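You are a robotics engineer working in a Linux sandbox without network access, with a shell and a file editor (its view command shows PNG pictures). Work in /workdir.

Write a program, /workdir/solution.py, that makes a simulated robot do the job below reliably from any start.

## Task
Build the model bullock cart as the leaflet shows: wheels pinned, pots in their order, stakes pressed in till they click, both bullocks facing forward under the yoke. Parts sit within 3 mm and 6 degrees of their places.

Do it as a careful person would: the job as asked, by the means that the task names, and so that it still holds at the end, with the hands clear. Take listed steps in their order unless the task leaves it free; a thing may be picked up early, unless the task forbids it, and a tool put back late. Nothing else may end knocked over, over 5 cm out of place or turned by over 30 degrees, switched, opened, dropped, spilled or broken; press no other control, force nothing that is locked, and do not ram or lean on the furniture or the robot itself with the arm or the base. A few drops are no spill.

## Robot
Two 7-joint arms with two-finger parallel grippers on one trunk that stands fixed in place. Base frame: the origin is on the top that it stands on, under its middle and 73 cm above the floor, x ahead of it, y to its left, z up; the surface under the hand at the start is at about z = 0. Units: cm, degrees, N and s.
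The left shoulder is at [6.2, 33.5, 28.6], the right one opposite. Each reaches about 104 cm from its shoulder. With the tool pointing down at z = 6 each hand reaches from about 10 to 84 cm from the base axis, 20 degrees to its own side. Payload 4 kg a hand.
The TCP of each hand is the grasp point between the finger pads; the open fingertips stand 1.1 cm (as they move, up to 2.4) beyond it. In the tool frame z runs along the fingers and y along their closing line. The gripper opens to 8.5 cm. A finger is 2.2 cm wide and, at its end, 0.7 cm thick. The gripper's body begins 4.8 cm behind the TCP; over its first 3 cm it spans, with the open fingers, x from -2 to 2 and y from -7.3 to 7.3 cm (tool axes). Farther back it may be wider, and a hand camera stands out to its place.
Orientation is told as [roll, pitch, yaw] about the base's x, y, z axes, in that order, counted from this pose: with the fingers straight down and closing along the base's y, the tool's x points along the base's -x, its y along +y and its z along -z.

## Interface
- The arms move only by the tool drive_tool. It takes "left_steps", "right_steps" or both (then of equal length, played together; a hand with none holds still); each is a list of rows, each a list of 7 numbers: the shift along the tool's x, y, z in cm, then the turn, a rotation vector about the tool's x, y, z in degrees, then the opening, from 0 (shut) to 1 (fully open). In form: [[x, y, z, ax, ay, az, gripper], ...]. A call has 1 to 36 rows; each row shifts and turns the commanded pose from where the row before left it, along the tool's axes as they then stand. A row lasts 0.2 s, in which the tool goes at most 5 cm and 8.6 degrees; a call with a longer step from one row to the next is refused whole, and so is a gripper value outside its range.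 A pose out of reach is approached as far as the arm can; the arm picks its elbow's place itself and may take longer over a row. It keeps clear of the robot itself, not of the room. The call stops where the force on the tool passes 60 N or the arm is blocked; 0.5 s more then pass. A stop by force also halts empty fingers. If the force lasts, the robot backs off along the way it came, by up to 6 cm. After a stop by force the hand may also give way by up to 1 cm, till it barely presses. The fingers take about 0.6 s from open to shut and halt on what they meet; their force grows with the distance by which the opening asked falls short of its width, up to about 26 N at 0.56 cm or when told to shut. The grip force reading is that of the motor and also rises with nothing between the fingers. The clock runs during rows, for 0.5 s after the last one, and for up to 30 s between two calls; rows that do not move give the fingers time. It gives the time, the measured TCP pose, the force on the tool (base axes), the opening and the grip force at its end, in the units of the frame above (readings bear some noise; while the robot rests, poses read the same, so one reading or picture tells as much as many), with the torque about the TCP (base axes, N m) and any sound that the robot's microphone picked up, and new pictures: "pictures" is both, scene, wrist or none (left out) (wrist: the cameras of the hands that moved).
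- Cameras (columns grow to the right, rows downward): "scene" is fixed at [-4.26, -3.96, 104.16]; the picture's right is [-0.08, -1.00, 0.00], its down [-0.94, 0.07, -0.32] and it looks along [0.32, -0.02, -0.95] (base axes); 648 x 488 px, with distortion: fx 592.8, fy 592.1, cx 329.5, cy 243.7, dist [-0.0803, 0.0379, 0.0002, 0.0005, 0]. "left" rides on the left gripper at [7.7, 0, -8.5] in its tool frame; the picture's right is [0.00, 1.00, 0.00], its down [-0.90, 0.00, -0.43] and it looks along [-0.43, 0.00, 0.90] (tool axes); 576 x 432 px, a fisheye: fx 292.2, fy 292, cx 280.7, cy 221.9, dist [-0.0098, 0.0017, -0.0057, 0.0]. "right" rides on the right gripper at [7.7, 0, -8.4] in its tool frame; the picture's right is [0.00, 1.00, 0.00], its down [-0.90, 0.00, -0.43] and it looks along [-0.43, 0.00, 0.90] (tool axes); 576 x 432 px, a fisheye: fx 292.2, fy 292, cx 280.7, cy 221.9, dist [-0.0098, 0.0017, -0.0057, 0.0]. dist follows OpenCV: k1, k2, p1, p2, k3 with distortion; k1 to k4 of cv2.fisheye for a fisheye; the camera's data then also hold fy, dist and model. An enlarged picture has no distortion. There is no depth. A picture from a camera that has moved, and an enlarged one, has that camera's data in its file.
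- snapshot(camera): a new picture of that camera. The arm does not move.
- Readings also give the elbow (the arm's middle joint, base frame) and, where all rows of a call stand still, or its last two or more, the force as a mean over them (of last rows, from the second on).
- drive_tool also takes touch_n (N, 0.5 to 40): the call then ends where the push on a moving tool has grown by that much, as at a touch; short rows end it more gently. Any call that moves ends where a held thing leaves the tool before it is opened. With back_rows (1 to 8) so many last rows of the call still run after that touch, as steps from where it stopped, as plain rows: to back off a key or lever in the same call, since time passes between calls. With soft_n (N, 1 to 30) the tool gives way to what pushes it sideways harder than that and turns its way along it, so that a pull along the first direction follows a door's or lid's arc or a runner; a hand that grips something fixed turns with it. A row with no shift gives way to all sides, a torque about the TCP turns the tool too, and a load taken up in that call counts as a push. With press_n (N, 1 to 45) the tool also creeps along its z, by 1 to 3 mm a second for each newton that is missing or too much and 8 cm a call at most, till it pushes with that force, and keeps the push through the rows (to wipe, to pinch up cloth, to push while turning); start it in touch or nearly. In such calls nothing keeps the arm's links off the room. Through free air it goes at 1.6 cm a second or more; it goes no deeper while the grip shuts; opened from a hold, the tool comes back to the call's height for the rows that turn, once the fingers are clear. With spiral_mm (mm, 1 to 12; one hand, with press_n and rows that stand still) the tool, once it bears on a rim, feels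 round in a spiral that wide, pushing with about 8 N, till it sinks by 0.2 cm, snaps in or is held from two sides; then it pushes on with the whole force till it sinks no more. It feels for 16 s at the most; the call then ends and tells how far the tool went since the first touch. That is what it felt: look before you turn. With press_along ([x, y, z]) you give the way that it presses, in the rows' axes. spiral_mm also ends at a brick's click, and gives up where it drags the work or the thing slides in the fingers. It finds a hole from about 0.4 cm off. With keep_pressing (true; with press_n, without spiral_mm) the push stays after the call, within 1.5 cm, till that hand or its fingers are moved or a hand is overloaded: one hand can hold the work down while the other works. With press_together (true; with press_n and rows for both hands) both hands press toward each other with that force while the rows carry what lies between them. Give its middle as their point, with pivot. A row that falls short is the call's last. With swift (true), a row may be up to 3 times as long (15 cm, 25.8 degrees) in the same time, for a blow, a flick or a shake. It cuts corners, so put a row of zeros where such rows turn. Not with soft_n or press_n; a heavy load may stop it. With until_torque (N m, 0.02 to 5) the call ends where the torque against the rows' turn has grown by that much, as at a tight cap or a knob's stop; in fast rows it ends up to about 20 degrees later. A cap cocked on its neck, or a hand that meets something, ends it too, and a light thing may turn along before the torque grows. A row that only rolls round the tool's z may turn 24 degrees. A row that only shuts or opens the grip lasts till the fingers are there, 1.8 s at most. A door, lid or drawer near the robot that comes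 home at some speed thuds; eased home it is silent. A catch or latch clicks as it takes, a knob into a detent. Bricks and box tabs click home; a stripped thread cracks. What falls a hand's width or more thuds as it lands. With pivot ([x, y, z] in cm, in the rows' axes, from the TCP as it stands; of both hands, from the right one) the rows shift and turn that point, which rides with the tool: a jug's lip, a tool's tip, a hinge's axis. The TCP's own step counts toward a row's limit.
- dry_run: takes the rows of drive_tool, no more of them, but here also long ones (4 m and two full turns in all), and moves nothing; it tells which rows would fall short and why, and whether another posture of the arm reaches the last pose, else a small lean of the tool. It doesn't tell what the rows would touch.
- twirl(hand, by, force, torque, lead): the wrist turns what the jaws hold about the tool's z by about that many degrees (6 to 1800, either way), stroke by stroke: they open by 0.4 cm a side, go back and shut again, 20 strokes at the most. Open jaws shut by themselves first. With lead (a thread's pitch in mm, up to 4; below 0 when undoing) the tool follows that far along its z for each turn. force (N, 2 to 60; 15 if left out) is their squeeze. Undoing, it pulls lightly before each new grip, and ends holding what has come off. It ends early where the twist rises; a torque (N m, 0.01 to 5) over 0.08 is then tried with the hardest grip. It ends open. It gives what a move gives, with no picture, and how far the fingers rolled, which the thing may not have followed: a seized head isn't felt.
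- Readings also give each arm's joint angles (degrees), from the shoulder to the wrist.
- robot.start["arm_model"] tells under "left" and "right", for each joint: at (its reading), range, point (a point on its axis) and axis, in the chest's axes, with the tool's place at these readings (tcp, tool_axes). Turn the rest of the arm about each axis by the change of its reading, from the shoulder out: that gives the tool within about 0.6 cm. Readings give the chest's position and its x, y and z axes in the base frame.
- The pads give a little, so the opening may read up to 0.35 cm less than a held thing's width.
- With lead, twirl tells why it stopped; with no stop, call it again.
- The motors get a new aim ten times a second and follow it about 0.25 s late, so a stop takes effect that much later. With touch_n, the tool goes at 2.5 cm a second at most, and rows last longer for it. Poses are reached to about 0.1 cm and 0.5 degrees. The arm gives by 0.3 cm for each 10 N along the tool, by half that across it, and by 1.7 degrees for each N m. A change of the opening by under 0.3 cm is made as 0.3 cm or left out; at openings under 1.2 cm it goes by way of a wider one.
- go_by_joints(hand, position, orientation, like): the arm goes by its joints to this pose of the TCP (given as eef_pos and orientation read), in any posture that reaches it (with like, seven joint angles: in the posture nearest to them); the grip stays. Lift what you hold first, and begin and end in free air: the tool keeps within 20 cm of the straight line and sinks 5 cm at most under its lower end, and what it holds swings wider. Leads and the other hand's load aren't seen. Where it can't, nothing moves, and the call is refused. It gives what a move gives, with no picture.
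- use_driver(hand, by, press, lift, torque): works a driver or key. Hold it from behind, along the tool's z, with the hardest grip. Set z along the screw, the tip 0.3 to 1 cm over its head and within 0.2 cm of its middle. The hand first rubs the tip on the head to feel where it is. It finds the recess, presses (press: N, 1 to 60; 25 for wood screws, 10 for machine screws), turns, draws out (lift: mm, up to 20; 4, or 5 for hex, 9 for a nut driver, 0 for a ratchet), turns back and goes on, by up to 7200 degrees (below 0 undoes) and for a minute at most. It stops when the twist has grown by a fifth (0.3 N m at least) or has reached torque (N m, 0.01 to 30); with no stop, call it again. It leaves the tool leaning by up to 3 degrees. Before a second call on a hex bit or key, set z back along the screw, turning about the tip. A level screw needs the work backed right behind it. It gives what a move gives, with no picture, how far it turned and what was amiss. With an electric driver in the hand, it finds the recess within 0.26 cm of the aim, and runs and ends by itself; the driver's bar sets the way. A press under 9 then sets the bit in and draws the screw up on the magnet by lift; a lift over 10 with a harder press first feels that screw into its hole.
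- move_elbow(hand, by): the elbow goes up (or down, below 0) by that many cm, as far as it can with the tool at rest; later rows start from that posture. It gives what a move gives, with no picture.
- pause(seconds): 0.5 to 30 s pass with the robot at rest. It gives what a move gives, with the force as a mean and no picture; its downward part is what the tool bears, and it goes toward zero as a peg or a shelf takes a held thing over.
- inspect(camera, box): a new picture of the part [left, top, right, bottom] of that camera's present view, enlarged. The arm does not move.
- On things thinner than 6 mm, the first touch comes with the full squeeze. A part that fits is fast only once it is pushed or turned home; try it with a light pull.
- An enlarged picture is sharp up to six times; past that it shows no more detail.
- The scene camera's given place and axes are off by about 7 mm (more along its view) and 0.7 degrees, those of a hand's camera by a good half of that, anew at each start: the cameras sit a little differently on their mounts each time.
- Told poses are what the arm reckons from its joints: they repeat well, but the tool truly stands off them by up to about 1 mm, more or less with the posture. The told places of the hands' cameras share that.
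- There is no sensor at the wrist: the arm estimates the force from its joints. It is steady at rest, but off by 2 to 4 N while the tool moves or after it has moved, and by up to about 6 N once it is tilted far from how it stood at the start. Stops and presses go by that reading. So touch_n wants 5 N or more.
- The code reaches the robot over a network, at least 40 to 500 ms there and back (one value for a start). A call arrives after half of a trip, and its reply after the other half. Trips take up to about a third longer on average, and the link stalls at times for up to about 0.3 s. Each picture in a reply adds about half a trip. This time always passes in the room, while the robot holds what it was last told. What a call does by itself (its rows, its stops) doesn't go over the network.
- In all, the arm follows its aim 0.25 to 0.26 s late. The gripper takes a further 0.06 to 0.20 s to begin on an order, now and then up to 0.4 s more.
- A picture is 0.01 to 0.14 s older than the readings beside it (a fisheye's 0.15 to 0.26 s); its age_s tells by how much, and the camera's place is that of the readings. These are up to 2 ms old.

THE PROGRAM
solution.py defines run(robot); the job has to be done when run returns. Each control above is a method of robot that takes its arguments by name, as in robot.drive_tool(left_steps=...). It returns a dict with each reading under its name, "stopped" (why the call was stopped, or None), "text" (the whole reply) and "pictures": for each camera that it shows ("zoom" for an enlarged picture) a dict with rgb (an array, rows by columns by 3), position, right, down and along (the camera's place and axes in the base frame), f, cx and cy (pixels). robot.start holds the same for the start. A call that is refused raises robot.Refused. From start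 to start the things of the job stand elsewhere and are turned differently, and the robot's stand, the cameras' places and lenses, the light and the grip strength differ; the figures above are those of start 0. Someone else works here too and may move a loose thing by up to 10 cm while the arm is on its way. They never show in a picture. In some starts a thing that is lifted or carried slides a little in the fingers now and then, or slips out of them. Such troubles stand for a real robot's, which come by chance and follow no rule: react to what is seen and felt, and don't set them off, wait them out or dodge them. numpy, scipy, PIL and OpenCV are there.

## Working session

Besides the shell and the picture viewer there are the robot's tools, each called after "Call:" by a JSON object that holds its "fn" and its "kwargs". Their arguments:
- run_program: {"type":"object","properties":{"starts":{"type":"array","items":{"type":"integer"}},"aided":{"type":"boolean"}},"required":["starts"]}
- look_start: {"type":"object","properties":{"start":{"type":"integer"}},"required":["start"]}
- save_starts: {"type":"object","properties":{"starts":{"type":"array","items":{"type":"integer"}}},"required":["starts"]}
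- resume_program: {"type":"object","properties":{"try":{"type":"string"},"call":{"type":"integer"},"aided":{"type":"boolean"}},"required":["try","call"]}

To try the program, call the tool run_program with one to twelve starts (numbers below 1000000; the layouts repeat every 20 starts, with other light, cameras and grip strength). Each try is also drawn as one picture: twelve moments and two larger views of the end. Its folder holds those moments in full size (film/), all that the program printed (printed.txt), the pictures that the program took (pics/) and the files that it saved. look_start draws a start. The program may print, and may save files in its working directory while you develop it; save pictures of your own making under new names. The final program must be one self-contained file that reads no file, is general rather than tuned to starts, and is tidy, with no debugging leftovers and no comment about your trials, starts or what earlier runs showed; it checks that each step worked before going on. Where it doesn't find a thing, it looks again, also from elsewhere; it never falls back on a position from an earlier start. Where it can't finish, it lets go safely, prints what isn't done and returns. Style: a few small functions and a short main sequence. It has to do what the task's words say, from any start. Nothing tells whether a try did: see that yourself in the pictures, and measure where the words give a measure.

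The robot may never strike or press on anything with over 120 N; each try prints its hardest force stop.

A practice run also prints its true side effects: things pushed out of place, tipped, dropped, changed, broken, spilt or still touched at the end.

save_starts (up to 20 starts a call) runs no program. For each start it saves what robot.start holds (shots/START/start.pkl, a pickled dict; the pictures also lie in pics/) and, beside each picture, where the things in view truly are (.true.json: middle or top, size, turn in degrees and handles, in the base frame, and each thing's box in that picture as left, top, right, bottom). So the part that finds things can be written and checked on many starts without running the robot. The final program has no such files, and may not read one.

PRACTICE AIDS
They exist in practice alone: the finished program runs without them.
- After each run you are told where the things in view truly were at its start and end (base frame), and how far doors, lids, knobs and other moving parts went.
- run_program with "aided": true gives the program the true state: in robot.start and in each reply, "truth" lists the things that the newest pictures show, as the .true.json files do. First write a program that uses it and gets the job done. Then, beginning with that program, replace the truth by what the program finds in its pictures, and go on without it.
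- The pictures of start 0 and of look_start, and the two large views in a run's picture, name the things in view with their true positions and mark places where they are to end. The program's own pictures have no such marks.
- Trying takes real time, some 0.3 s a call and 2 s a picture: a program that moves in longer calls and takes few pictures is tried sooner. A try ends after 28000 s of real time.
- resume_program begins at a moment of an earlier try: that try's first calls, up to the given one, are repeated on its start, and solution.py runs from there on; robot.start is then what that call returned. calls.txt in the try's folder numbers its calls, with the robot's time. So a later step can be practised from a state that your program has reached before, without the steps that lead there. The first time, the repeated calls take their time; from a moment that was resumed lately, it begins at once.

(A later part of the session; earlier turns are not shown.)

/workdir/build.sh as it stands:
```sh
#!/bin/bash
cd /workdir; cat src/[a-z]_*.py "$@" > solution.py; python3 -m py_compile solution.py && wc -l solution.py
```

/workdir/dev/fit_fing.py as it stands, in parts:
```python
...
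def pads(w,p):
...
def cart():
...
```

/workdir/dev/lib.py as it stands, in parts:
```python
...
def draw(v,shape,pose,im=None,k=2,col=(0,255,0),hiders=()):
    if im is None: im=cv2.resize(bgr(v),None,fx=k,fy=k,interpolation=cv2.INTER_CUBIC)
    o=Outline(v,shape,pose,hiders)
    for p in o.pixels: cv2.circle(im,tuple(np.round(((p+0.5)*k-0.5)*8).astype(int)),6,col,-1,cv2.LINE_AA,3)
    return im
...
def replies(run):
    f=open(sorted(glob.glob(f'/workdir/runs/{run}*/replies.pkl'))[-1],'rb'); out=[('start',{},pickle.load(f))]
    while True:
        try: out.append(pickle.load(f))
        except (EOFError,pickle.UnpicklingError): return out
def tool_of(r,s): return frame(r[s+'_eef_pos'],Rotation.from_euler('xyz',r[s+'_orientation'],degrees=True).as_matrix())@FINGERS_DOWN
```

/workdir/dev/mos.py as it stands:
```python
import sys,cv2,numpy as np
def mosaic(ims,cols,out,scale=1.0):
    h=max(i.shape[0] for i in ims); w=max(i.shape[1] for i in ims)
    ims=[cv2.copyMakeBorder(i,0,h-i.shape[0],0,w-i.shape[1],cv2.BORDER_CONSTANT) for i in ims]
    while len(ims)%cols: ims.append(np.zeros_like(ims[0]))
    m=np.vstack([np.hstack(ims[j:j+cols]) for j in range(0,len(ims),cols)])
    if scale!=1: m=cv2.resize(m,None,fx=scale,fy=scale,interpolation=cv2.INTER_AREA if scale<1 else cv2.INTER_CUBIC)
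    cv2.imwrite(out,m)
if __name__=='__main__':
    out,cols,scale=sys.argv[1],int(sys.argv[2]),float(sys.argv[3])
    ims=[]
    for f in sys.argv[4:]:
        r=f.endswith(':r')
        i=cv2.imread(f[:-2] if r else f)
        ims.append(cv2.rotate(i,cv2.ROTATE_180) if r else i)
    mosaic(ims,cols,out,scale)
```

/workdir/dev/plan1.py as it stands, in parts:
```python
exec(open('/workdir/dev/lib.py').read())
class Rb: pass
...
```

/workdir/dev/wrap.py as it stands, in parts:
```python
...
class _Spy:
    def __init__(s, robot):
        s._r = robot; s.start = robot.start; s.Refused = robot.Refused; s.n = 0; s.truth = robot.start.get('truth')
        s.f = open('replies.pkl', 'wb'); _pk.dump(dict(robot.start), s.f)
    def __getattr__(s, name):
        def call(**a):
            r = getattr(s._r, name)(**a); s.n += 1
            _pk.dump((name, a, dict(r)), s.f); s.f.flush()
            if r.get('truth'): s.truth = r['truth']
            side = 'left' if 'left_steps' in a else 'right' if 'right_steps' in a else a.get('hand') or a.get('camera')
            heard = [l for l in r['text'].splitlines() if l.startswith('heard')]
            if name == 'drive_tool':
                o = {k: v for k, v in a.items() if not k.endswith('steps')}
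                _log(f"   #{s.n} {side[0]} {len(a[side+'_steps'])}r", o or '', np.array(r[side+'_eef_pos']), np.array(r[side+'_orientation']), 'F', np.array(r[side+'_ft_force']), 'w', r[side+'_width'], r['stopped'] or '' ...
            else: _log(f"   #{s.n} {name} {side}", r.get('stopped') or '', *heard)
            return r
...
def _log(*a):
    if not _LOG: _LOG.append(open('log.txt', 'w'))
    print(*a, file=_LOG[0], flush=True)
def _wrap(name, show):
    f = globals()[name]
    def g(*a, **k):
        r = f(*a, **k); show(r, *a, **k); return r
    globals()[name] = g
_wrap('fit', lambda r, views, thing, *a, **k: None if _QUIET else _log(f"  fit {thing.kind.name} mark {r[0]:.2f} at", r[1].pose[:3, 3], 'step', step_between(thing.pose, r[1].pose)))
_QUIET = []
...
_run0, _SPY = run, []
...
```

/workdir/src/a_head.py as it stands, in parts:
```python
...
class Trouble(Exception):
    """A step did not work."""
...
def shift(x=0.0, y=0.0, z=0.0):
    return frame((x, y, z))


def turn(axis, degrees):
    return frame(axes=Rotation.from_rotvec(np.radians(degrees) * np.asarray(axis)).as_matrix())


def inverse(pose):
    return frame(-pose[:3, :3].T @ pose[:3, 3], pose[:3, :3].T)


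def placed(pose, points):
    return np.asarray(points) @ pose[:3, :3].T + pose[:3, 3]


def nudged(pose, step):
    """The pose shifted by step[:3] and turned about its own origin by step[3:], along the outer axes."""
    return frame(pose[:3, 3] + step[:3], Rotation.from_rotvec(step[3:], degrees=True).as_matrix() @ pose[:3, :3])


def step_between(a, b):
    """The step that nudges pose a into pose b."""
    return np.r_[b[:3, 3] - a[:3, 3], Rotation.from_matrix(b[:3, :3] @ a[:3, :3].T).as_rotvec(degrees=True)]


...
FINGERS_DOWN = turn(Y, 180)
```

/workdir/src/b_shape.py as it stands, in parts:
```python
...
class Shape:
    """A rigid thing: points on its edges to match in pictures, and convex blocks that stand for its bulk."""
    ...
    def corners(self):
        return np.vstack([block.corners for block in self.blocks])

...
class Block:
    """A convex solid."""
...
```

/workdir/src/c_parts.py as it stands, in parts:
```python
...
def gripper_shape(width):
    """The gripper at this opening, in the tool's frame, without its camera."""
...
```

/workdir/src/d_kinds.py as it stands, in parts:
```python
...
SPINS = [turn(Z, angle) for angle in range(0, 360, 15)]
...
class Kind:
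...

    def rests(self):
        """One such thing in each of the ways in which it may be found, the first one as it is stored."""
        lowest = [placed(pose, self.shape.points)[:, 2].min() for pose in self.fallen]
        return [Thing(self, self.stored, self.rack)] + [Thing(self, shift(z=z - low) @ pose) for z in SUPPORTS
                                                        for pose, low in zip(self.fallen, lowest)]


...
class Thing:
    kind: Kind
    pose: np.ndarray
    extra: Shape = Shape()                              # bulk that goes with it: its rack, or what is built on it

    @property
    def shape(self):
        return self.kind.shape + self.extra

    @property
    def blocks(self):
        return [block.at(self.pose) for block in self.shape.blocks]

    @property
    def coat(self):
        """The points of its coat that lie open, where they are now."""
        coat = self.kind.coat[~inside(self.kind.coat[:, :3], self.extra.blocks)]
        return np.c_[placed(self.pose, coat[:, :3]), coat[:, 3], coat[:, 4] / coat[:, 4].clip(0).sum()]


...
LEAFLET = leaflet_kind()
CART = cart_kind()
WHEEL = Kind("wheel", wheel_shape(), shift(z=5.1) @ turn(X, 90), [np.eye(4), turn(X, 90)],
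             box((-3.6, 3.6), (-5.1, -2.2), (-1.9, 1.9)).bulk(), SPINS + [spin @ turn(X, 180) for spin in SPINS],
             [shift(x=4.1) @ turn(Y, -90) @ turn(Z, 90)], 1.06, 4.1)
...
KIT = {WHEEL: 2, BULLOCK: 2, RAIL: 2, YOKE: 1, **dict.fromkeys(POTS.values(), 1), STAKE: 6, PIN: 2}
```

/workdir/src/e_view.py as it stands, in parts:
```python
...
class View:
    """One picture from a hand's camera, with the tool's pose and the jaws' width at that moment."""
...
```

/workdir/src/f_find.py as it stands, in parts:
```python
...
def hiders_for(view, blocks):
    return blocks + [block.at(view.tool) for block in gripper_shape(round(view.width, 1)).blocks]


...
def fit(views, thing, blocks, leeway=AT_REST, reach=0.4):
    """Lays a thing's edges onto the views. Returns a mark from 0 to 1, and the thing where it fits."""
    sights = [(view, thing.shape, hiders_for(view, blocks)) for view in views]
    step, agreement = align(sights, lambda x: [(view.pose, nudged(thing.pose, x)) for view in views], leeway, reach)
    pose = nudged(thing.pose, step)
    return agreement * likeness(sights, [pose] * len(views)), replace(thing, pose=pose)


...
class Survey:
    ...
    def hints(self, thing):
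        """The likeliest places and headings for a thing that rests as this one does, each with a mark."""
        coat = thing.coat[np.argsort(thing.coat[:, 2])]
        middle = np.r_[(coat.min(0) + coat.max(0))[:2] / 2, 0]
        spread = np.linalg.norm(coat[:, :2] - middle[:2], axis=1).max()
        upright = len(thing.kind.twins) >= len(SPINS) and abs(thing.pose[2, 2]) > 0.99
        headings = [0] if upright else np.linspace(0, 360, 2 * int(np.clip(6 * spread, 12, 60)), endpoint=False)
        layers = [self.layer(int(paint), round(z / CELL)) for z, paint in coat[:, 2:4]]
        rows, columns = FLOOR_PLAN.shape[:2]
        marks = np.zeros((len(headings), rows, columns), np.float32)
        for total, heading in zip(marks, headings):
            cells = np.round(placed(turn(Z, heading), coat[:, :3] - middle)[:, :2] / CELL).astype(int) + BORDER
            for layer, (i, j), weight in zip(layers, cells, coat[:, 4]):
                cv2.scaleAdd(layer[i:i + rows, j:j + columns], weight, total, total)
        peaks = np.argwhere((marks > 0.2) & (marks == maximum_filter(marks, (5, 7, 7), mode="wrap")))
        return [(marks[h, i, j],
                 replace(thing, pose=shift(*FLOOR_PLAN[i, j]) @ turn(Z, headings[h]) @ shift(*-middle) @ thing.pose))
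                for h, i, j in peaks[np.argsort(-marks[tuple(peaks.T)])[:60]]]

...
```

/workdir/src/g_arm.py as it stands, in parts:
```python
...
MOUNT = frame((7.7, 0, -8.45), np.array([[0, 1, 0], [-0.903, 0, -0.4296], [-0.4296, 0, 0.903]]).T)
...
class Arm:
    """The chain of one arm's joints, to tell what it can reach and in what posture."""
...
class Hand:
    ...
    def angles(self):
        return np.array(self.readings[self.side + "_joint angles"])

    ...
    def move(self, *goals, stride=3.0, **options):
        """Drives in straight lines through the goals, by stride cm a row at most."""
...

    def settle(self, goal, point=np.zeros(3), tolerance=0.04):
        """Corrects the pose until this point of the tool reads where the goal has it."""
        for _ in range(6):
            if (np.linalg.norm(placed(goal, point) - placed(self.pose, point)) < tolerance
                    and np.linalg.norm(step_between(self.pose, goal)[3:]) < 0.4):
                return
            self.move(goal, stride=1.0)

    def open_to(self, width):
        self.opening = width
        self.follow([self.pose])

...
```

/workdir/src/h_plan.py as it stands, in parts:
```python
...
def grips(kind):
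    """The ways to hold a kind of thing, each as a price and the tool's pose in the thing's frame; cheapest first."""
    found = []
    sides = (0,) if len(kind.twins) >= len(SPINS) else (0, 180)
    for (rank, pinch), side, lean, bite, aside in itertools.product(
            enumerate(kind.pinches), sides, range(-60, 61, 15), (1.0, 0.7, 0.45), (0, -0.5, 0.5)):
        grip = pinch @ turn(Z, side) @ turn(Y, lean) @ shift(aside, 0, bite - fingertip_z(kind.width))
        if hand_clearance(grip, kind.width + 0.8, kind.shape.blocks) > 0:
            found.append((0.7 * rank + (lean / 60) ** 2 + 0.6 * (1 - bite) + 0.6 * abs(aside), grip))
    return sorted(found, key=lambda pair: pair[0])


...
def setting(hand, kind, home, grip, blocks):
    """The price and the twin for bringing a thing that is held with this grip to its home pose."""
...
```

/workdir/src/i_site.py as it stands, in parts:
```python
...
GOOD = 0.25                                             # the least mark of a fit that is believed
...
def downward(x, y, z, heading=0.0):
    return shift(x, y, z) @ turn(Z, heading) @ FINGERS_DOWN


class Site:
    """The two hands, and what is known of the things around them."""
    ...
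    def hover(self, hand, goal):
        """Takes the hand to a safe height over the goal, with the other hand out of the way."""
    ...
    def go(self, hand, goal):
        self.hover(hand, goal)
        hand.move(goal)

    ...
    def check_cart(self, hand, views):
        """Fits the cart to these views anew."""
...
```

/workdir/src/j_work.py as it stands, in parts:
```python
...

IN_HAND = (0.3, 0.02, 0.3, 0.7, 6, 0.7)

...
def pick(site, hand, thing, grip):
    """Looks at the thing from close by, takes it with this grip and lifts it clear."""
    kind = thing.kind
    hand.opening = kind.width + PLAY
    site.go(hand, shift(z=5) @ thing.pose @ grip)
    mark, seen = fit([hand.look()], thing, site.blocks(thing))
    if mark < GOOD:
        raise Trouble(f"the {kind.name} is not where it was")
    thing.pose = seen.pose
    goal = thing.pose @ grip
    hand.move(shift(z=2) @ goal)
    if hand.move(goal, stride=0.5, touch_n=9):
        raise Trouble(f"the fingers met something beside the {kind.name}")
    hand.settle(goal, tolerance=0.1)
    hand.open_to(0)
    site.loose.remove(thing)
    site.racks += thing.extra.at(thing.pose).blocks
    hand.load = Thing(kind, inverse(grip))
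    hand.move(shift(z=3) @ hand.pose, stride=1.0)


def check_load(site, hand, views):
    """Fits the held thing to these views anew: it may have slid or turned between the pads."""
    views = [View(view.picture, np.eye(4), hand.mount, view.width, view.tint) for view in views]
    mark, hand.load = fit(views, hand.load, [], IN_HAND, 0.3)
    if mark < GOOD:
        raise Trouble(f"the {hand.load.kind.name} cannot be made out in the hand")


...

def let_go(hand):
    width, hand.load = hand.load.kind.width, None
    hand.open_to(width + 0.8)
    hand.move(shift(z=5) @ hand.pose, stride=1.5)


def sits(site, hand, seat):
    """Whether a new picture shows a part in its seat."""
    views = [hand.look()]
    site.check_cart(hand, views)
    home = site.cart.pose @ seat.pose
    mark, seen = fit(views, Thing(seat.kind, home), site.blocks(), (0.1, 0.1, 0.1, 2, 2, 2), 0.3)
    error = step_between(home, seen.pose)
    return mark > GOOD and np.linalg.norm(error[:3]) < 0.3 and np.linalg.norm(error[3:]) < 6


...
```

View /workdir/v/a.png

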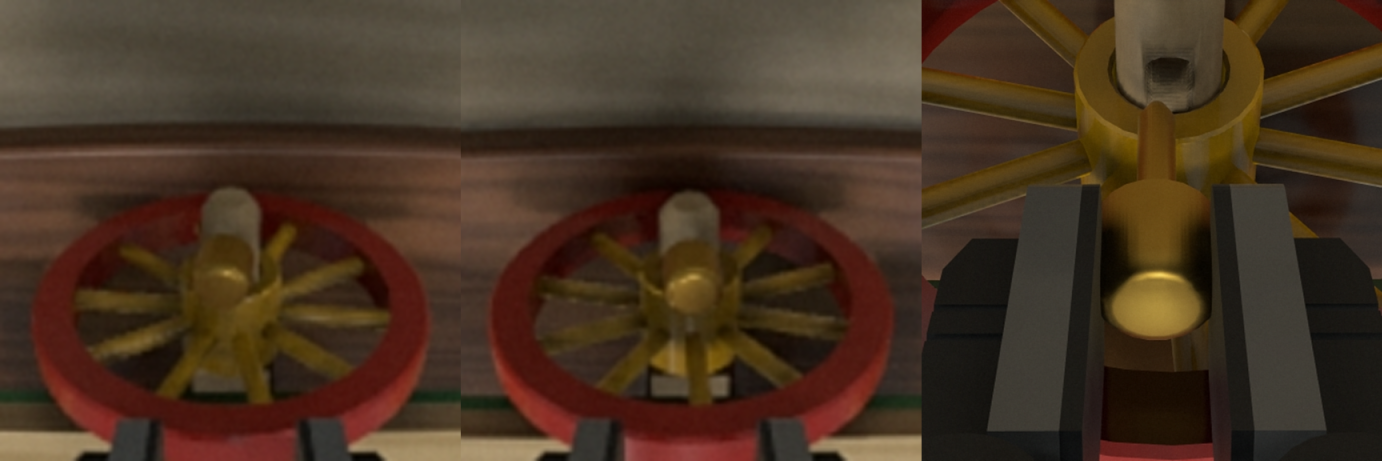

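```bash
cd /workdir && python3 - <<'EOF'
exec(open('/workdir/dev/lib.py').read())
np.set_printoptions(precision=2,suppress=True,linewidth=200,floatmode='fixed',sign=' ')
R=replies('009_start0')
C={s:tool_of(R[0][2],s) for s in('left','right')}
arm={s:Arm(R[0][2],s) for s in C}
last=R[0][2]
for i,(n,a,r) in enumerate(R):
    if n!='drive_tool': continue
    s='left' if 'left_steps' in a else 'right'
    C0=C[s]
    for row in a[s+'_steps']: C[s]=C[s]@nudged(np.eye(4),np.array(row[:6]))
    if r['stopped']: C[s]=tool_of(r,s)
    if 77<=i<=86 or 101<=i<=112 or 125<=i<=133 or i in(1,2,3,6,14,15,18,19,60,66):
        print(i,'cmd',step_between(C0,C[s]) if len(a[s+'_steps'])==1 else 'long', 'meas-cmd',step_between(C[s],tool_of(r,s)),'dq',np.round(np.array(r[s+'_joint angles'])-last[s+'_joint angles'],1).tolist())
    last=r
EOF
```

```text
1 cmd [ 0.00  0.00  0.00  0.00 -0.00 -0.00] meas-cmd [ 0.00 -0.01 -0.02 -0.00  0.00  0.00] dq [0.0, 0.0, 0.0, 0.0, 0.0, 0.0, 0.0]
2 cmd long meas-cmd [-0.02  0.08  0.01 -0.10  0.10  0.12] dq [-19.6, -10.4, -0.3, 19.0, -9.8, 3.6, 16.9]
3 cmd [ 0.02 -0.09 -0.03  0.10 -0.10 -0.12] meas-cmd [ 0.03 -0.04  0.05 -0.00  0.30  0.20] dq [0.4, 0.3, 0.0, -0.5, 0.2, 0.3, -0.3]
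6 cmd long meas-cmd [-0.05  0.00  0.03 -0.10  0.10  0.10] dq [-23.2, -21.7, 31.8, 27.4, 0.6, -19.8, -125.2]
14 cmd long meas-cmd [-0.08 -0.06  0.06  0.10  0.00 -0.10] dq [55.2, 19.7, -35.0, 3.9, 7.5, -21.8, -94.1]
15 cmd [-0.00  0.02  0.05 -0.20  0.20  0.10] meas-cmd [-0.05 -0.05  0.05  0.10 -0.20 -0.20] dq [-0.3, -0.1, 0.0, 0.0, -0.2, -0.1, 0.3]
18 cmd long meas-cmd [-0.00 -0.03  0.03 -0.10 -0.10 -0.20] dq [-25.2, 1.7, -16.6, 1.0, 5.3, 0.4, 95.9]
19 cmd [-0.03 -0.04  0.04  0.20 -0.10 -0.00] meas-cmd [-0.03  0.01  0.10 -0.30  0.10 -0.10] dq [0.1, 0.0, 0.0, -0.1, -0.1, 0.2, 0.0]
60 cmd [-0.02 -0.03 -0.10  0.10 -0.10 -0.30] meas-cmd [-0.02  0.03  0.11  0.07  0.31  0.30] dq [0.2, 0.1, -0.1, 0.2, 0.2, -0.3, -0.1]
66 cmd [ 0.00  0.00  0.00 -0.00 -0.00 -0.00] meas-cmd [ 0.00 -0.04  0.05 -0.03  0.21 -0.00] dq [0.0, 0.0, 0.0, 0.0, 0.0, 0.0, 0.0]
77 cmd long meas-cmd [-0.11  0.01  0.00 -0.15 -0.03  0.17] dq [13.1, 11.0, 11.3, 7.2, 14.1, -12.7, -14.1]
80 cmd [ 0.38 -0.18 -0.15  2.94  0.47  0.09] meas-cmd [-0.04  0.01 -0.00 -0.10  0.20  0.12] dq [1.6, 2.3, 0.9, -3.2, -0.6, 4.4, 0.8]
81 cmd [-0.06 -0.01  0.01 -0.06 -0.23  0.05] meas-cmd [ 0.01  0.03  0.01 -0.04  0.42 -0.03] dq [0.0, -0.1, 0.0, 0.0, 0.0, -0.1, 0.0]
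82 cmd [-0.05 -0.02 -0.01 -0.06 -0.23  0.15] meas-cmd [ 0.04 -0.03  0.02  0.02  0.15 -0.11] dq [0.7, -0.2, 0.3, 0.1, 0.4, -0.1, -0.7]
83 cmd [-0.03  0.06 -0.00 -0.06  0.27  0.09] meas-cmd [-0.02  0.05  0.00 -0.02 -0.12 -0.20] dq [-0.1, -0.1, 0.0, 0.3, 0.0, -0.2, -0.1]
84 cmd [ 0.07 -0.08  0.02  0.04  0.27  0.09] meas-cmd [ 0.01 -0.03  0.08  0.04  0.11  0.25] dq [-0.5, 0.3, -0.2, -0.6, -0.6, 0.4, 0.5]
85 cmd [-0.03  0.08 -0.07 -0.06 -0.23 -0.45] meas-cmd [ 0.03  0.00  0.05  0.10  0.34  0.10] dq [0.0, 0.0, 0.0, 0.3, 0.2, -0.2, 0.2]
86 cmd long meas-cmd [-0.09  0.02 -0.04  0.26  0.26  0.03] dq [-4.1, 1.7, 1.2, -3.4, 1.1, 1.8, 5.8]
101 cmd long meas-cmd [-0.07  0.03  0.02 -0.15 -0.10  0.09] dq [3.8, 7.5, 5.4, 8.3, 7.9, -13.5, -6.6]
104 cmd [-0.30 -0.08 -0.12  0.28  0.42  0.35] meas-cmd [-0.01  0.03 -0.01  0.16 -0.02 -0.25] dq [0.6, 0.4, 0.1, -0.4, -0.2, 0.7, -0.1]
105 cmd [-0.06 -0.00  0.03 -0.31 -0.08  0.34] meas-cmd [-0.03  0.03  0.02 -0.12  0.06  0.01] dq [-0.5, -0.3, -0.1, 0.5, -0.2, -0.7, -0.3]
106 cmd [ 0.02 -0.00 -0.04  0.29 -0.07 -0.26] meas-cmd [-0.09  0.02  0.04  0.09  0.14  0.26] dq [0.5, 0.1, 0.2, -0.3, 0.0, 0.6, -0.2]
107 cmd [ 0.06  0.01 -0.02 -0.21 -0.08 -0.26] meas-cmd [-0.05  0.01 -0.05  0.31  0.32  0.02] dq [-0.1, 0.3, -0.1, -0.1, 0.2, 0.0, 0.4]
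108 cmd [-0.04  0.01  0.09 -0.22 -0.18  0.24] meas-cmd [-0.07  0.09 -0.03  0.12  0.09  0.18] dq [-0.2, -0.7, 0.0, 0.7, 0.0, -0.9, -0.5]
109 cmd [ 0.02 -0.08 -0.03  0.18  0.22 -0.15] meas-cmd [-0.08  0.07 -0.01 -0.06 -0.13  0.23] dq [0.1, 0.2, 0.0, -0.2, 0.0, 0.2, 0.1]
110 cmd long meas-cmd [ 0.00  0.06 -0.04 -0.05 -0.05  0.29] dq [2.2, -3.0, -0.3, 5.8, -1.0, -2.9, -4.5]
111 cmd [ 0.00  0.00  0.00  0.00  0.00  0.00] meas-cmd [ 0.01  0.00 -0.02 -0.05 -0.05  0.29] dq [0.0, 0.0, 0.0, -0.1, 0.0, 0.1, 0.0]
112 cmd long meas-cmd [ 0.08  0.05  0.03 -0.05 -0.05  0.39] dq [-2.5, -4.3, -3.3, -3.8, -4.7, 7.1, 4.1]
125 cmd long meas-cmd [ 0.03 -0.03 -0.05  0.06  0.02  0.23] dq [7.7, 4.7, 7.8, 4.5, 9.5, -4.8, -10.7]
128 cmd [-0.05 -0.05 -0.21 -0.16  0.71 -0.14] meas-cmd [ 0.01 -0.07  0.02  0.22 -0.19  0.37] dq [-0.2, 0.4, 0.0, -0.2, -0.2, -0.2, 0.3]
129 cmd [ 0.02  0.05 -0.07 -0.16  0.21 -0.14] meas-cmd [ 0.02 -0.01  0.10  0.18 -0.10  0.15] dq [-0.7, -0.2, -0.3, 0.3, 0.1, -0.5, 0.5]
130 cmd [-0.01 -0.06 -0.08  0.04 -0.08  0.22] meas-cmd [ 0.03 -0.06  0.05  0.15 -0.02 -0.07] dq [0.3, 0.3, 0.3, 0.0, 0.3, 0.0, -0.2]
131 cmd [-0.00  0.05  0.05  0.04 -0.08  0.22] meas-cmd [-0.00  0.02  0.08  0.11  0.06  0.21] dq [-0.1, -0.2, -0.1, 0.0, -0.4, 0.0, -0.2]
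132 cmd [ 0.03 -0.07 -0.03  0.04 -0.09 -0.28] meas-cmd [ 0.01 -0.01  0.03  0.08  0.15 -0.01] dq [0.1, 0.1, 0.1, 0.0, 0.4, 0.0, 0.3]
133 cmd [-0.01  0.03  0.05  0.03 -0.08  0.22] meas-cmd [ 0.01  0.00  0.08 -0.05 -0.07  0.15] dq [0.3, -0.2, 0.1, 0.0, -0.1, 0.1, -0.6]
```

```bash
cd /workdir && cat > dev/t3.py <<'EOF'


def run(robot):
    site = Site(robot)
    rng = np.random.default_rng(0)
    out = []
    hand = site.hands[0]
    for base in (shift(22, 3, 22) @ turn(Y, -15) @ FINGERS_DOWN, downward(36, 0, 22, 150), downward(28, -8, 22, 90)):
        site.go(hand, base)
        for mode in ('t1', 't.6', 'full', 'desc'):
            for trial in range(6):
                goal = nudged(base, np.r_[rng.uniform(-.3, .3, 2), 0, rng.uniform(-.5, .5, 3)])
                hand.move(shift(z=3) @ goal)
                hand.move(shift(z=0.8 if mode == 'desc' else 0.3) @ goal)
                tip = np.array([0, 0, 4.0]); errs = []
                for k in range(4):
                    g = shift(z=0.6 - 0.15 * k) @ goal if mode == 'desc' else goal
                    e = placed(g, tip) - placed(hand.pose, tip)
                    if mode == 'full': hand.move(g)
                    else: hand.move(shift(*(e * [.6, .6, 1] if mode == 't.6' else e)) @ hand.pose)
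                    errs.append((placed(g, tip) - placed(hand.pose, tip))[:2])
                hand.move(shift(z=-0.4) @ hand.pose, stride=0.25, touch_n=8)
                errs.append((placed(goal, tip) - placed(hand.pose, tip))[:2])
                out.append((mode, np.array(errs)))
    for mode in ('t1', 't.6', 'full', 'desc'):
        E = np.linalg.norm([e for m, e in out if m == mode], axis=2)
        print(mode, 'rms', np.sqrt((E ** 2).mean(0)).round(3), 'max', E.max(0).round(2), 'min-of-4 rms', np.sqrt((E[:, :4].min(1) ** 2).mean()).round(3))
    import pickle; pickle.dump(out, open('out.pkl', 'wb'))
EOF
./build.sh dev/t3.py
```

```text
1202 solution.py
```

Call:
{"fn": "run_program", "kwargs": {"starts": [0], "aided": true}}

```text
start 0: the program ran to its end; ended at 562 s after 513 calls; force stops 0; side effects: none; picture: runs/010_start0/film.png
truly, at the start (base frame, cm): cart body middle [30.3, -5.1, 4.8], turned -90.0 degrees; cart wheel middle [21.7, 20.5, 5.1], turned -5.0 degrees; brass linchpin middle [27.0, 25.5, 2.2], turned -5.0 degrees; side rail middle [26.8, -42.2, 1.1], turned 0.0 degrees; toy bullock middle [25.4, -33.4, 5.1], turned 0.0 degrees; cart wheel middle [35.7, 19.2, 5.1], turned -5.0 degrees; brass linchpin middle [31.4, 25.1, 2.2], turned -5.0 degrees; side rail middle [26.8, -38.0, 1.1], turned 0.0 degrees; toy bullock middle [25.4, -28.2, 5.1], turned 0.0 degrees; orange pot middle [42.3, -29.0, 3.1], turned 0.0 degrees; purple pot middle [42.3, -41.4, 3.1], turned 0.0 degrees; teal pot middle [42.3, -35.2, 3.1], turned 0.0 degrees; red yoke middle [37.4, -32.7, 1.1], turned 0.0 degrees; yellow stake middle [18.9, 33.0, 3.5], turned -5.0 degrees; yellow stake middle [23.3, 32.6, 3.5], turned -5.0 degrees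; yellow stake middle [27.6, 32.2, 3.5], turned -5.0 degrees
truly, at the end (base frame, cm): cart body middle [30.3, -5.1, 4.8], turned -90.0 degrees; cart wheel middle [21.7, 20.5, 5.1], turned -5.0 degrees; brass linchpin middle [27.0, 25.5, 2.2], turned -5.0 degrees; side rail middle [26.8, -42.2, 1.1], turned 0.0 degrees; toy bullock middle [25.4, -33.4, 5.1], turned 0.0 degrees; cart wheel middle [35.7, 19.2, 5.1], turned -5.0 degrees; brass linchpin middle [31.4, 25.1, 2.2], turned -5.0 degrees; side rail middle [26.8, -38.0, 1.1], turned 0.0 degrees; toy bullock middle [25.4, -28.2, 5.1], turned 0.0 degrees; orange pot middle [42.3, -29.0, 3.1], turned 0.0 degrees; purple pot middle [42.3, -41.4, 3.1], turned 0.0 degrees; teal pot middle [42.3, -35.2, 3.1], turned 0.0 degrees; red yoke middle [37.4, -32.7, 1.1], turned 0.0 degrees; yellow stake middle [18.9, 33.0, 3.5], turned -5.0 degrees; yellow stake middle [23.3, 32.6, 3.5], turned -5.0 degrees; yellow stake middle [27.6, 32.2, 3.5], turned -5.0 degrees
t1 rms [0.055 0.053 0.063 0.071 0.058] max [0.11 0.11 0.09 0.14 0.11] min-of-4 rms 0.039
t.6 rms [0.059 0.056 0.058 0.05  0.062] max [0.09 0.1  0.09 0.08 0.12] min-of-4 rms 0.04
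full rms [0.059 0.068 0.067 0.061 0.052] max [0.12 0.11 0.11 0.11 0.09] min-of-4 rms 0.035
desc rms [0.064 0.072 0.07  0.069 0.061] max [0.1  0.12 0.1  0.12 0.11] min-of-4 rms 0.046
```

```bash
cd /workdir && python3 - <<'EOF'
import re
def sub(f,a,b):
    s=open(f).read(); assert s.count(a)==1,(f,a,s.count(a)); open(f,'w').write(s.replace(a,b))
s=open('src/g_arm.py').read()
i=s.index('    def settle('); j=s.index('    def open_to(')
open('src/g_arm.py','w').write(s[:i]+s[j:])
sub('src/d_kinds.py','''    def rests(self):''','''    @property
    def round(self):
        return len(self.twins) >= len(SPINS)

    def rests(self):''')
sub('src/f_find.py','len(thing.kind.twins) >= len(SPINS) and','thing.kind.round and')
sub('src/h_plan.py','if len(kind.twins) >= len(SPINS) else','if kind.round else')
sub('src/f_find.py','''    pose = nudged(thing.pose, step)
''','''    step[3:] -= thing.kind.round * thing.pose[:3, 2] * (thing.pose[:3, 2] @ step[3:])
    pose = nudged(thing.pose, step)
''')
sub('src/j_work.py','''    hand.settle(goal, tolerance=0.1)
''','')
s=open('src/j_work.py').read()
i=s.index('def check_load('); j=s.index('def let_go(')
s=s[:i]+'''def check_load(hand):
    """Fits the held thing to an enlarged picture: it may have slid or turned between the pads."""
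    load = hand.load
    view = hand.look(placed(hand.pose @ load.pose, load.kind.shape.corners()))
    views = [View(view.picture, np.eye(4), hand.mount, view.width, view.tint)]
    mark, hand.load = fit(views, load, [], UNMOVED, 0.15)
    for slide in (0, 0.3, 0.6):
        guess = replace(load, pose=shift(*(-slide * view.tool[2, :3] * [1, 0, 1])) @ load.pose)
        better, slid = fit(views, guess, [], SLID, 0.3)
        if better > 1.15 * mark:
            mark, hand.load = better / 1.15, slid


def insert(site, hand, seat):
    """Carries the held thing to its seat and slides it in."""
    kind = seat.kind
    price, twin = setting(hand, kind, site.cart.pose @ seat.pose, inverse(hand.load.pose), site.blocks())

    def tool(gap):
        return site.cart.pose @ seat.pose @ shift(z=gap) @ twin @ inverse(hand.load.pose)

    def gap():
        return (inverse(site.cart.pose @ seat.pose) @ hand.pose @ hand.load.pose @ inverse(twin))[2, 3]

    def look():
        check_load(hand)
        site.check_cart(hand, [hand.look()])

    site.hover(hand, tool(kind.entry + 0.5))
    look()
    for attempt in range(4):
        hand.move(tool(kind.entry + 0.5), stride=1.5)
        look()
        hand.move(tool(kind.entry + 0.2))
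        if kind is WHEEL:
            hand.move(tool(kind.entry - 0.8), stride=0.25, touch_n=8)
            site.check_cart(hand, [hand.look()])
        else:
            hand.move(tool(-0.1), stride=0.25, touch_n=8)
        if 0.15 < gap() < kind.entry - 0.4:
            hand.move(tool(-0.1), stride=0.25, touch_n=12)
        if gap() < 0.25:
            return
    raise Trouble(f"the {kind.name} does not go in")


'''+s[j:]
s=s.replace('IN_HAND = (0.3, 0.02, 0.3, 0.7, 6, 0.7)','UNMOVED, SLID = (0.04, 0.02, 0.02, 0.3, 0.3, 0.3), (0.3, 0.02, 0.3, 0.7, 6, 0.7)')
s=s.replace('''    if mark > GOOD and''','''    if mark > GOOD and''')
s=s.replace('return mark > GOOD and np.linalg.norm(error[:3]) < 0.3','return mark > 0.1 and np.linalg.norm(error[:3]) < 0.3').replace('if mark < GOOD:\n        raise Trouble(f"the {kind.name} is not where','if mark < 0.15:\n        raise Trouble(f"the {kind.name} is not where')
open('src/j_work.py','w').write(s)

sub('dev/wrap.py','''_wrap('fit', lambda r, views, thing, *a, **k: None if _QUIET else _log(f"  fit {thing.kind.name} mark {r[0]:.2f} at", r[1].pose[:3, 3], 'step', step_between(thing.pose, r[1].pose)))''',
'''_FITS = []
def _show_fit(r, views, thing, blocks, *a, **k):
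    if _QUIET: return
    _log(f"  fit {thing.kind.name} mark {r[0]:.2f} at", r[1].pose[:3, 3], 'step', step_between(thing.pose, r[1].pose))
    if not _FITS: _FITS.append(open('fits.pkl', 'wb'))
    _pk.dump(dict(call=_SPY[0].n, kind=thing.kind.name, views=[(_SPY[0].ids.get(id(v.picture)), v.tool, v.pose, v.width, v.tint) for v in views], before=thing.pose, after=r[1].pose, mark=r[0],
                  extra=[b.corners for b in thing.extra.blocks], blocks=[np.float32(b.corners) for b in blocks], args=a), _FITS[0]); _FITS[0].flush()
_wrap('fit', _show_fit)''')
sub('dev/wrap.py','''s.n = 0;''','''s.n = 0; s.ids = {};''')
sub('dev/wrap.py','''            if r.get('truth'): s.truth = r['truth']
''','''            if r.get('truth'): s.truth = r['truth']
            for p in (r.get('pictures') or {}).values(): s.ids[id(p)] = s.n
''')
sub('dev/wrap.py',"r['stopped'] or '', *heard)\n            else","(r['stopped'] or '')[:60], *heard)\n            else")
EOF
./build.sh dev/wrap.py
```

```text
1239 solution.py
```

Call:
{"fn": "run_program", "kwargs": {"starts": [0], "aided": true}}

```text
start 0: the program ran to its end; ended at 169 s after 87 calls; force stops 0; side effects: none; picture: runs/011_start0/film.png
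truly, at the start (base frame, cm): cart body middle [30.3, -5.1, 4.8], turned -90.0 degrees; cart wheel middle [21.7, 20.5, 5.1], turned -5.0 degrees; brass linchpin middle [27.0, 25.5, 2.2], turned -5.0 degrees; side rail middle [26.8, -42.2, 1.1], turned 0.0 degrees; toy bullock middle [25.4, -33.4, 5.1], turned 0.0 degrees; cart wheel middle [35.7, 19.2, 5.1], turned -5.0 degrees; brass linchpin middle [31.4, 25.1, 2.2], turned -5.0 degrees; side rail middle [26.8, -38.0, 1.1], turned 0.0 degrees; toy bullock middle [25.4, -28.2, 5.1], turned 0.0 degrees; orange pot middle [42.3, -29.0, 3.1], turned 0.0 degrees; purple pot middle [42.3, -41.4, 3.1], turned 0.0 degrees; teal pot middle [42.3, -35.2, 3.1], turned 0.0 degrees; red yoke middle [37.4, -32.7, 1.1], turned 0.0 degrees; yellow stake middle [18.9, 33.0, 3.5], turned -5.0 degrees; yellow stake middle [23.3, 32.6, 3.5], turned -5.0 degrees; yellow stake middle [27.6, 32.2, 3.5], turned -5.0 degrees
truly, at the end (base frame, cm): cart body middle [31.5, -5.5, 4.8], turned -91.0 degrees; cart wheel middle [21.7, 20.5, 5.1], turned -5.0 degrees; brass linchpin middle [27.0, 25.5, 2.2], turned -5.0 degrees; side rail middle [26.8, -42.2, 1.1], turned 0.0 degrees; toy bullock middle [25.4, -33.4, 5.1], turned 0.0 degrees; cart wheel middle [24.7, 3.2, 6.3], turned -91.0 degrees; brass linchpin middle [31.4, 25.1, 2.2], turned -5.0 degrees; side rail middle [26.8, -38.0, 1.1], turned 0.0 degrees; toy bullock middle [25.4, -28.2, 5.1], turned 0.0 degrees; orange pot middle [42.3, -29.0, 3.1], turned 0.0 degrees; purple pot middle [42.3, -41.4, 3.1], turned 0.0 degrees; teal pot middle [42.3, -35.2, 3.1], turned 0.0 degrees; red yoke middle [37.4, -32.7, 1.1], turned 0.0 degrees; yellow stake middle [18.9, 33.0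, 3.5], turned -5.0 degrees; yellow stake middle [23.3, 32.6, 3.5], turned -5.0 degrees; yellow stake middle [27.6, 32.2, 3.5], turned -5.0 degrees
le "solution.py", line 1233, in fill
    _log('== fill', seat.kind.name, seat.pose[:3, 3], 'call', _SPY[0].n); return _fill0(site, seat)
                                                                                 ~~~~~~^^^^^^^^^^^^
  File "solution.py", line 1169, in fill
    if not sits(site, hand, seat):
           ~~~~^^^^^^^^^^^^^^^^^^
  File "solution.py", line 1129, in sits
    site.check_cart(hand, views)
    ~~~~~~~~~~~~~~~^^^^^^^^^^^^^
  File "solution.py", line 1027, in check_cart
    raise Trouble("the cart is not where it was")
<run_path>.Trouble: the cart is not where it was
```

```bash
cd /workdir && sed -n '/== fill/,$p' runs/011_start0/log.txt | cut -c1-150 | head -40; python3 - <<'EOF'
exec(open('/workdir/dev/lib.py').read())
R=replies('011_start0')
for i,(n,a,r) in enumerate(R):
    if i>=69 and r.get('truth'):
        print(i,n,' | '.join(f"{t['name'][-5:]} {t['centre']} y{t['yaw']:.0f} t{t['tilt']}" for t in r['truth'] if t['name'] in('cart wheel','cart body') and t['centre'][1]<12))
EOF
```

```text
== fill wheel [ 0.  -5.7  6.2] call 65
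   #66 l 1r  [25.33 32.98 23.96] [ -0.1  -0.2 180. ] F [-0.3 -0.8  1.6] w 2.36 
   #67 l 10r  [35.59 19.14 15.64] [ -0.3  -0.3 174.6] F [ 1.  -0.2  0.7] w 2.36 
   #68 l 1r  [35.7  19.17 15.67] [  0.3   0.3 175.1] F [ 0.3  0.3 -0.1] w 2.39 
   #69 snapshot left 
  fit wheel mark 0.78 at [35.73 19.2   4.97] step [ 0.04  0.02 -0.   -0.03  0.   -0.09]
   #70 l 2r  [35.75 19.18 12.6 ] [ -0.2  -0.3 174.6] F [ 0.8 -0.3  1.7] w 2.39 
   #71 l 4r {'touch_n': 9} [35.66 19.19 10.59] [  0.3   0.1 174.7] F [ 1.2 -0.7  1.2] w 2.39 
   #72 l 1r  [35.67 19.22 10.62] [  0.3   0.2 174.7] F [ 1.4 -0.6  1.2] w 1.01 
   #73 l 4r  [35.75 19.23 13.7 ] [  0.3   0.2 174.7] F [0.9 0.9 0.4] w 1.01 
   #74 l 3r  [35.69 19.18 21.53] [  0.3   0.2 174.7] F [ 0.5 -0.6  0.4] w 1.01 
   #75 l 12r  [19.88  3.39 21.4 ] [ 0.1 -0.3 90.4] F [ 1.6 -0.7  0.8] w 1.01 
   #76 inspect left 
  fit wheel mark 0.43 at [-0.05  0.01  5.66] step [-0.05  0.01 -0.   -0.01 -0.   -0.12]
  fit wheel mark 0.50 at [-0.12  0.02  5.79] step [-0.12  0.02  0.12  0.32  0.   -0.04]
  fit wheel mark 0.52 at [-0.19  0.02  5.9 ] step [-0.19  0.02 -0.07  0.19  0.   -0.03]
  fit wheel mark 0.45 at [-0.27  0.01  6.15] step [-0.28  0.01 -0.11  0.24  0.    0.1 ]
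   #77 snapshot left 
  fit cart mark 0.93 at [30.24  3.47 -0.02] step [ 0.03  0.02 -0.06  0.12 -0.03 -0.04]
   #78 l 7r  [20.05  3.25 12.06] [ 0.1 -0.3 90.4] F [ 0.8 -0.7 -0.1] w 1.01 
   #79 inspect left 
  fit wheel mark 0.54 at [-0.18  0.01  5.9 ] step [ 0.01 -0.01  0.    0.   -0.    0.02]
  fit wheel mark 0.51 at [-0.14  0.01  5.77] step [ 0.05 -0.01 -0.13  0.28 -0.   -0.01]
  fit wheel mark 0.49 at [-0.16  0.01  5.86] step [ 0.02 -0.01 -0.34  0.37  0.   -0.07]
  fit wheel mark 0.46 at [-0.29  0.03  6.17] step [-0.11  0.01 -0.32 -0.1   0.   -0.05]
   #80 snapshot left 
  fit cart mark 0.97 at [30.22  3.5  -0.06] step [-0.02  0.03 -0.1   0.1  -0.03 -0.05]
   #81 l 1r  [20.24  3.18 12.09] [ 0.2  0.3 89.9] F [-0.3 -0.6  0.5] w 1.01 
   #82 l 5r {'touch_n': 8} [21.23  3.35 11.97] [ 0.1 -0.4 90. ] F [-1.7 -0.2 -2.7] w 1.01 
   #83 snapshot left 
  fit cart mark 0.97 at [30.27  3.46 -0.  ] step [ 0.05 -0.04 -0.04  0.08  0.   -0.  ]
   #84 l 14r {'touch_n': 12} [24.76  3.24 12.04] [ 0.3 -0.1 90. ] F [-1.3  1.  -3.4] w 1.01 
   #85 l 1r  [24.77  3.25 12.04] [ 0.2  0.  90. ] F [ 1.  -0.1  0.5] w 1.84 
   #86 l 4r  [24.82  3.2  17.25] [ 0.1  0.1 90. ] F [ 1.2 -0.4 -0.4] w 1.84 
   #87 snapshot left 
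  fit cart mark 0.24 at [30.64  3.04  0.03] step [ 0.36 -0.42 -0.01 -0.04  0.07 -1.35]
Traceback (most recent call last):
  File "solution.py", line 1237, in run
    try: _run0(_SPY[0])
         ~~~~~^^^^^^^^^
69 snapshot  body [30.3, -5.1, 4.8] y-90 t0
70 drive_tool  body [30.3, -5.1, 4.8] y-90 t0
71 drive_tool  body [30.3, -5.1, 4.8] y-90 t0
72 drive_tool  body [30.3, -5.1, 4.8] y-90 t0
73 drive_tool  body [30.3, -5.1, 4.8] y-90 t0
74 drive_tool  body [30.3, -5.1, 4.8] y-90 t0
75 drive_tool  body [30.3, -5.1, 4.8] y-90 t0 | wheel [19.9, 3.4, 15.9] y-90 t0
76 inspect  body [30.3, -5.1, 4.8] y-90 t0 | wheel [19.9, 3.4, 15.9] y-90 t0
77 snapshot  body [30.3, -5.1, 4.8] y-90 t0 | wheel [19.9, 3.4, 15.9] y-90 t0
78 drive_tool  body [30.3, -5.1, 4.8] y-90 t0 | wheel [20.0, 3.3, 6.5] y-90 t0
79 inspect  body [30.3, -5.1, 4.8] y-90 t0 | wheel [20.0, 3.2, 6.6] y-90 t0
80 snapshot  body [30.3, -5.1, 4.8] y-90 t0 | wheel [20.0, 3.2, 6.6] y-90 t0
81 drive_tool  body [30.3, -5.1, 4.8] y-90 t0 | wheel [20.2, 3.2, 6.6] y-90 t0
82 drive_tool  body [30.3, -5.1, 4.8] y-90 t0 | wheel [21.2, 3.4, 6.4] y-90 t1
83 snapshot  body [30.3, -5.1, 4.8] y-90 t0 | wheel [21.2, 3.4, 6.4] y-90 t1
84 drive_tool  body [31.5, -5.5, 4.9] y-91 t0 | wheel [24.7, 3.2, 6.5] y-90 t1
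85 drive_tool  body [31.5, -5.5, 4.8] y-91 t0 | wheel [24.7, 3.2, 6.3] y-91 t0
86 drive_tool  body [31.5, -5.5, 4.8] y-91 t0 | wheel [24.7, 3.2, 6.3] y-91 t0
87 snapshot  body [31.5, -5.5, 4.8] y-91 t0 | wheel [24.7, 3.2, 6.3] y-91 t0
```

```bash
cd /workdir && python3 - <<'EOF'
exec(open('/workdir/dev/lib.py').read())
R=replies('011_start0')
seen=set()
for t in R[0][2]['truth']:
    if t['name'] not in seen: print(t)
    seen.add(t['name'])
for run in('003','004','005','006'):
    L=pickle.load(open(f'/workdir/runs/{run}_start0/log.pkl','rb'))
    e=L[-1]; print(run,len(L),list(e.keys()))
    for e in L:
        tr=e.get('truth') or e['read'].get('truth') or []
        z=[(t['name'],t['centre'],t['foot_top_z']) for t in tr if abs(t['centre'][1]+3)<14 and t['name']!='cart body' and t['centre'][2]<13]
        if z: last=(e['tag'],z)
    try: print(last)
    except NameError: pass
EOF
cat dev/cal1.py
```

```text
{'name': 'cart body', 'centre': [30.3, -5.1, 4.8], 'size': [33.0, 17.4, 9.6], 'yaw': -90.0, 'tilt': 0, 'foot_top_z': [0.0, 9.7]}
{'name': 'cart wheel', 'centre': [21.7, 20.5, 5.1], 'size': [9.0, 2.2, 9.0], 'yaw': -5.0, 'tilt': 0, 'foot_top_z': [0.6, 9.6]}
{'name': 'brass linchpin', 'centre': [27.0, 25.5, 2.2], 'size': [1.2, 1.2, 2.8], 'yaw': -5.0, 'tilt': 0, 'foot_top_z': [0.8, 3.6]}
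{'name': 'side rail', 'centre': [26.8, -42.2, 1.1], 'size': [14.4, 1.4, 1.0], 'yaw': 0.0, 'tilt': 0, 'foot_top_z': [0.6, 1.6]}
{'name': 'toy bullock', 'centre': [25.4, -33.4, 5.1], 'size': [11.9, 2.3, 9.1], 'yaw': 0.0, 'tilt': 0, 'foot_top_z': [0.6, 9.7]}
{'name': 'orange pot', 'centre': [42.3, -29.0, 3.1], 'size': [3.5, 3.5, 5.0], 'yaw': 0.0, 'tilt': 0, 'foot_top_z': [0.6, 5.6]}
{'name': 'purple pot', 'centre': [42.3, -41.4, 3.1], 'size': [3.5, 3.5, 5.0], 'yaw': 0.0, 'tilt': 0, 'foot_top_z': [0.6, 5.6]}
{'name': 'teal pot', 'centre': [42.3, -35.2, 3.1], 'size': [3.5, 3.5, 5.0], 'yaw': 0.0, 'tilt': 0, 'foot_top_z': [0.6, 5.6]}
{'name': 'red yoke', 'centre': [37.4, -32.7, 1.1], 'size': [1.4, 11.6, 1.0], 'yaw': 0.0, 'tilt': 0, 'foot_top_z': [0.6, 1.6]}
{'name': 'yellow stake', 'centre': [18.9, 33.0, 3.5], 'size': [1.2, 1.2, 5.3], 'yaw': -5.0, 'tilt': 0, 'foot_top_z': [0.8, 6.1]}
exec(open('/workdir/dev/lib.py').read())
CS=cart_shape()
def truth_cart(L):
    c=[t for t in L['truth'] if t['name']=='cart body'][0]
    return shift(*c['centre'][:2],0.04)@turn(Z,c['yaw'])@shift(-8.5)
def calibrate(views,cart,mount,reach):
    jaws=gripper_shape(views[0].width)
    sights=[(v,CS,jaws.at(v.tool).blocks) for v in views]+[(v,jaws,()) for v in views[:1]]
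    def relate(x):
        m=nudged(mount,x[:6]); c=nudged(cart,x[6:12])
        return [(nudged(v.tool,x[12+6*k:18+6*k])@m,c) for k,v in enumerate(views)]+[(m,np.eye(4))]
    lee=[.4]*3+[.5]*3+[1,1,.3,.1,.1,3]+([.04]*3+[.05]*3)*len(views)
    x,a,cov=align(sights,relate,lee,reach)
    return x,a,cov
if __name__=='__main__':
  for n in range(11):
    L=survey_log(n); C=truth_cart(L)
    for s in 'LR':
        t=time.time()
        views=[view_of(L[f'cal{s}{k}']) for k in range(3)]
        x,a,cov=calibrate(views,C,MOUNT,0.5)
        print(n,s,'mount',x[:6],'cart',x[6:12],'a %.2f'%a,'views',np.abs(x[12:]).reshape(3,2,3).max((0,2)),'sd',np.sqrt(np.diag(cov))[[0,1,2,6,7,8]],'%.1fs'%(time.time()-t))Traceback (most recent call last):
  File "<stdin>", line 8, in <module>
FileNotFoundError: [Errno 2] No such file or directory: '/workdir/runs/003_start0/log.pkl'
```

```bash
cd /workdir && cat >> dev/lib.py <<'EOF'
def fits(run):
    f=open(sorted(glob.glob(f'/workdir/runs/{run}*/fits.pkl'))[-1],'rb'); out=[]
    while True:
        try: out.append(pickle.load(f))
        except (EOFError,pickle.UnpicklingError): return out
BYNAME={k.name:k for k in [CART,LEAFLET,*KIT]}
def fit_views(R,F):
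    return [View(list(R[i][2]['pictures'].values())[0],tool,inverse(tool)@pose,w,tint) for i,tool,pose,w,tint in F['views']]
def fit_blocks(F): return [Block(c) for c in F['blocks']]
def fit_thing(F,key='before'): return Thing(BYNAME[F['kind']],F[key],Shape(blocks=[Block(c) for c in F['extra']]))
EOF
python3 - <<'EOF'
exec(open('/workdir/dev/lib.py').read())
R=replies('011_start0'); FF=fits('011_start0')
F=[f for f in FF if f['call']==79][0]
v=fit_views(R,F)[0]; print(step_between(MOUNT,v.pose))
P=F['before'].copy(); P[:3,3]=(-0.0,0.01,5.5)
ims=[]
for pose in (P,F['after']):
    im=draw(v,WHEEL.shape,pose,k=2,hiders=hiders_for(v,[])); draw(v,gripper_shape(round(v.width,2)),np.eye(4),im,col=(0,255,255)); ims.append(im[50:1120,300:850])
mosaic(ims,2,'v/a.png',1)
EOF
```

```text
[-0.35  0.02 -0.11 -0.3  -0.22  0.04]
```

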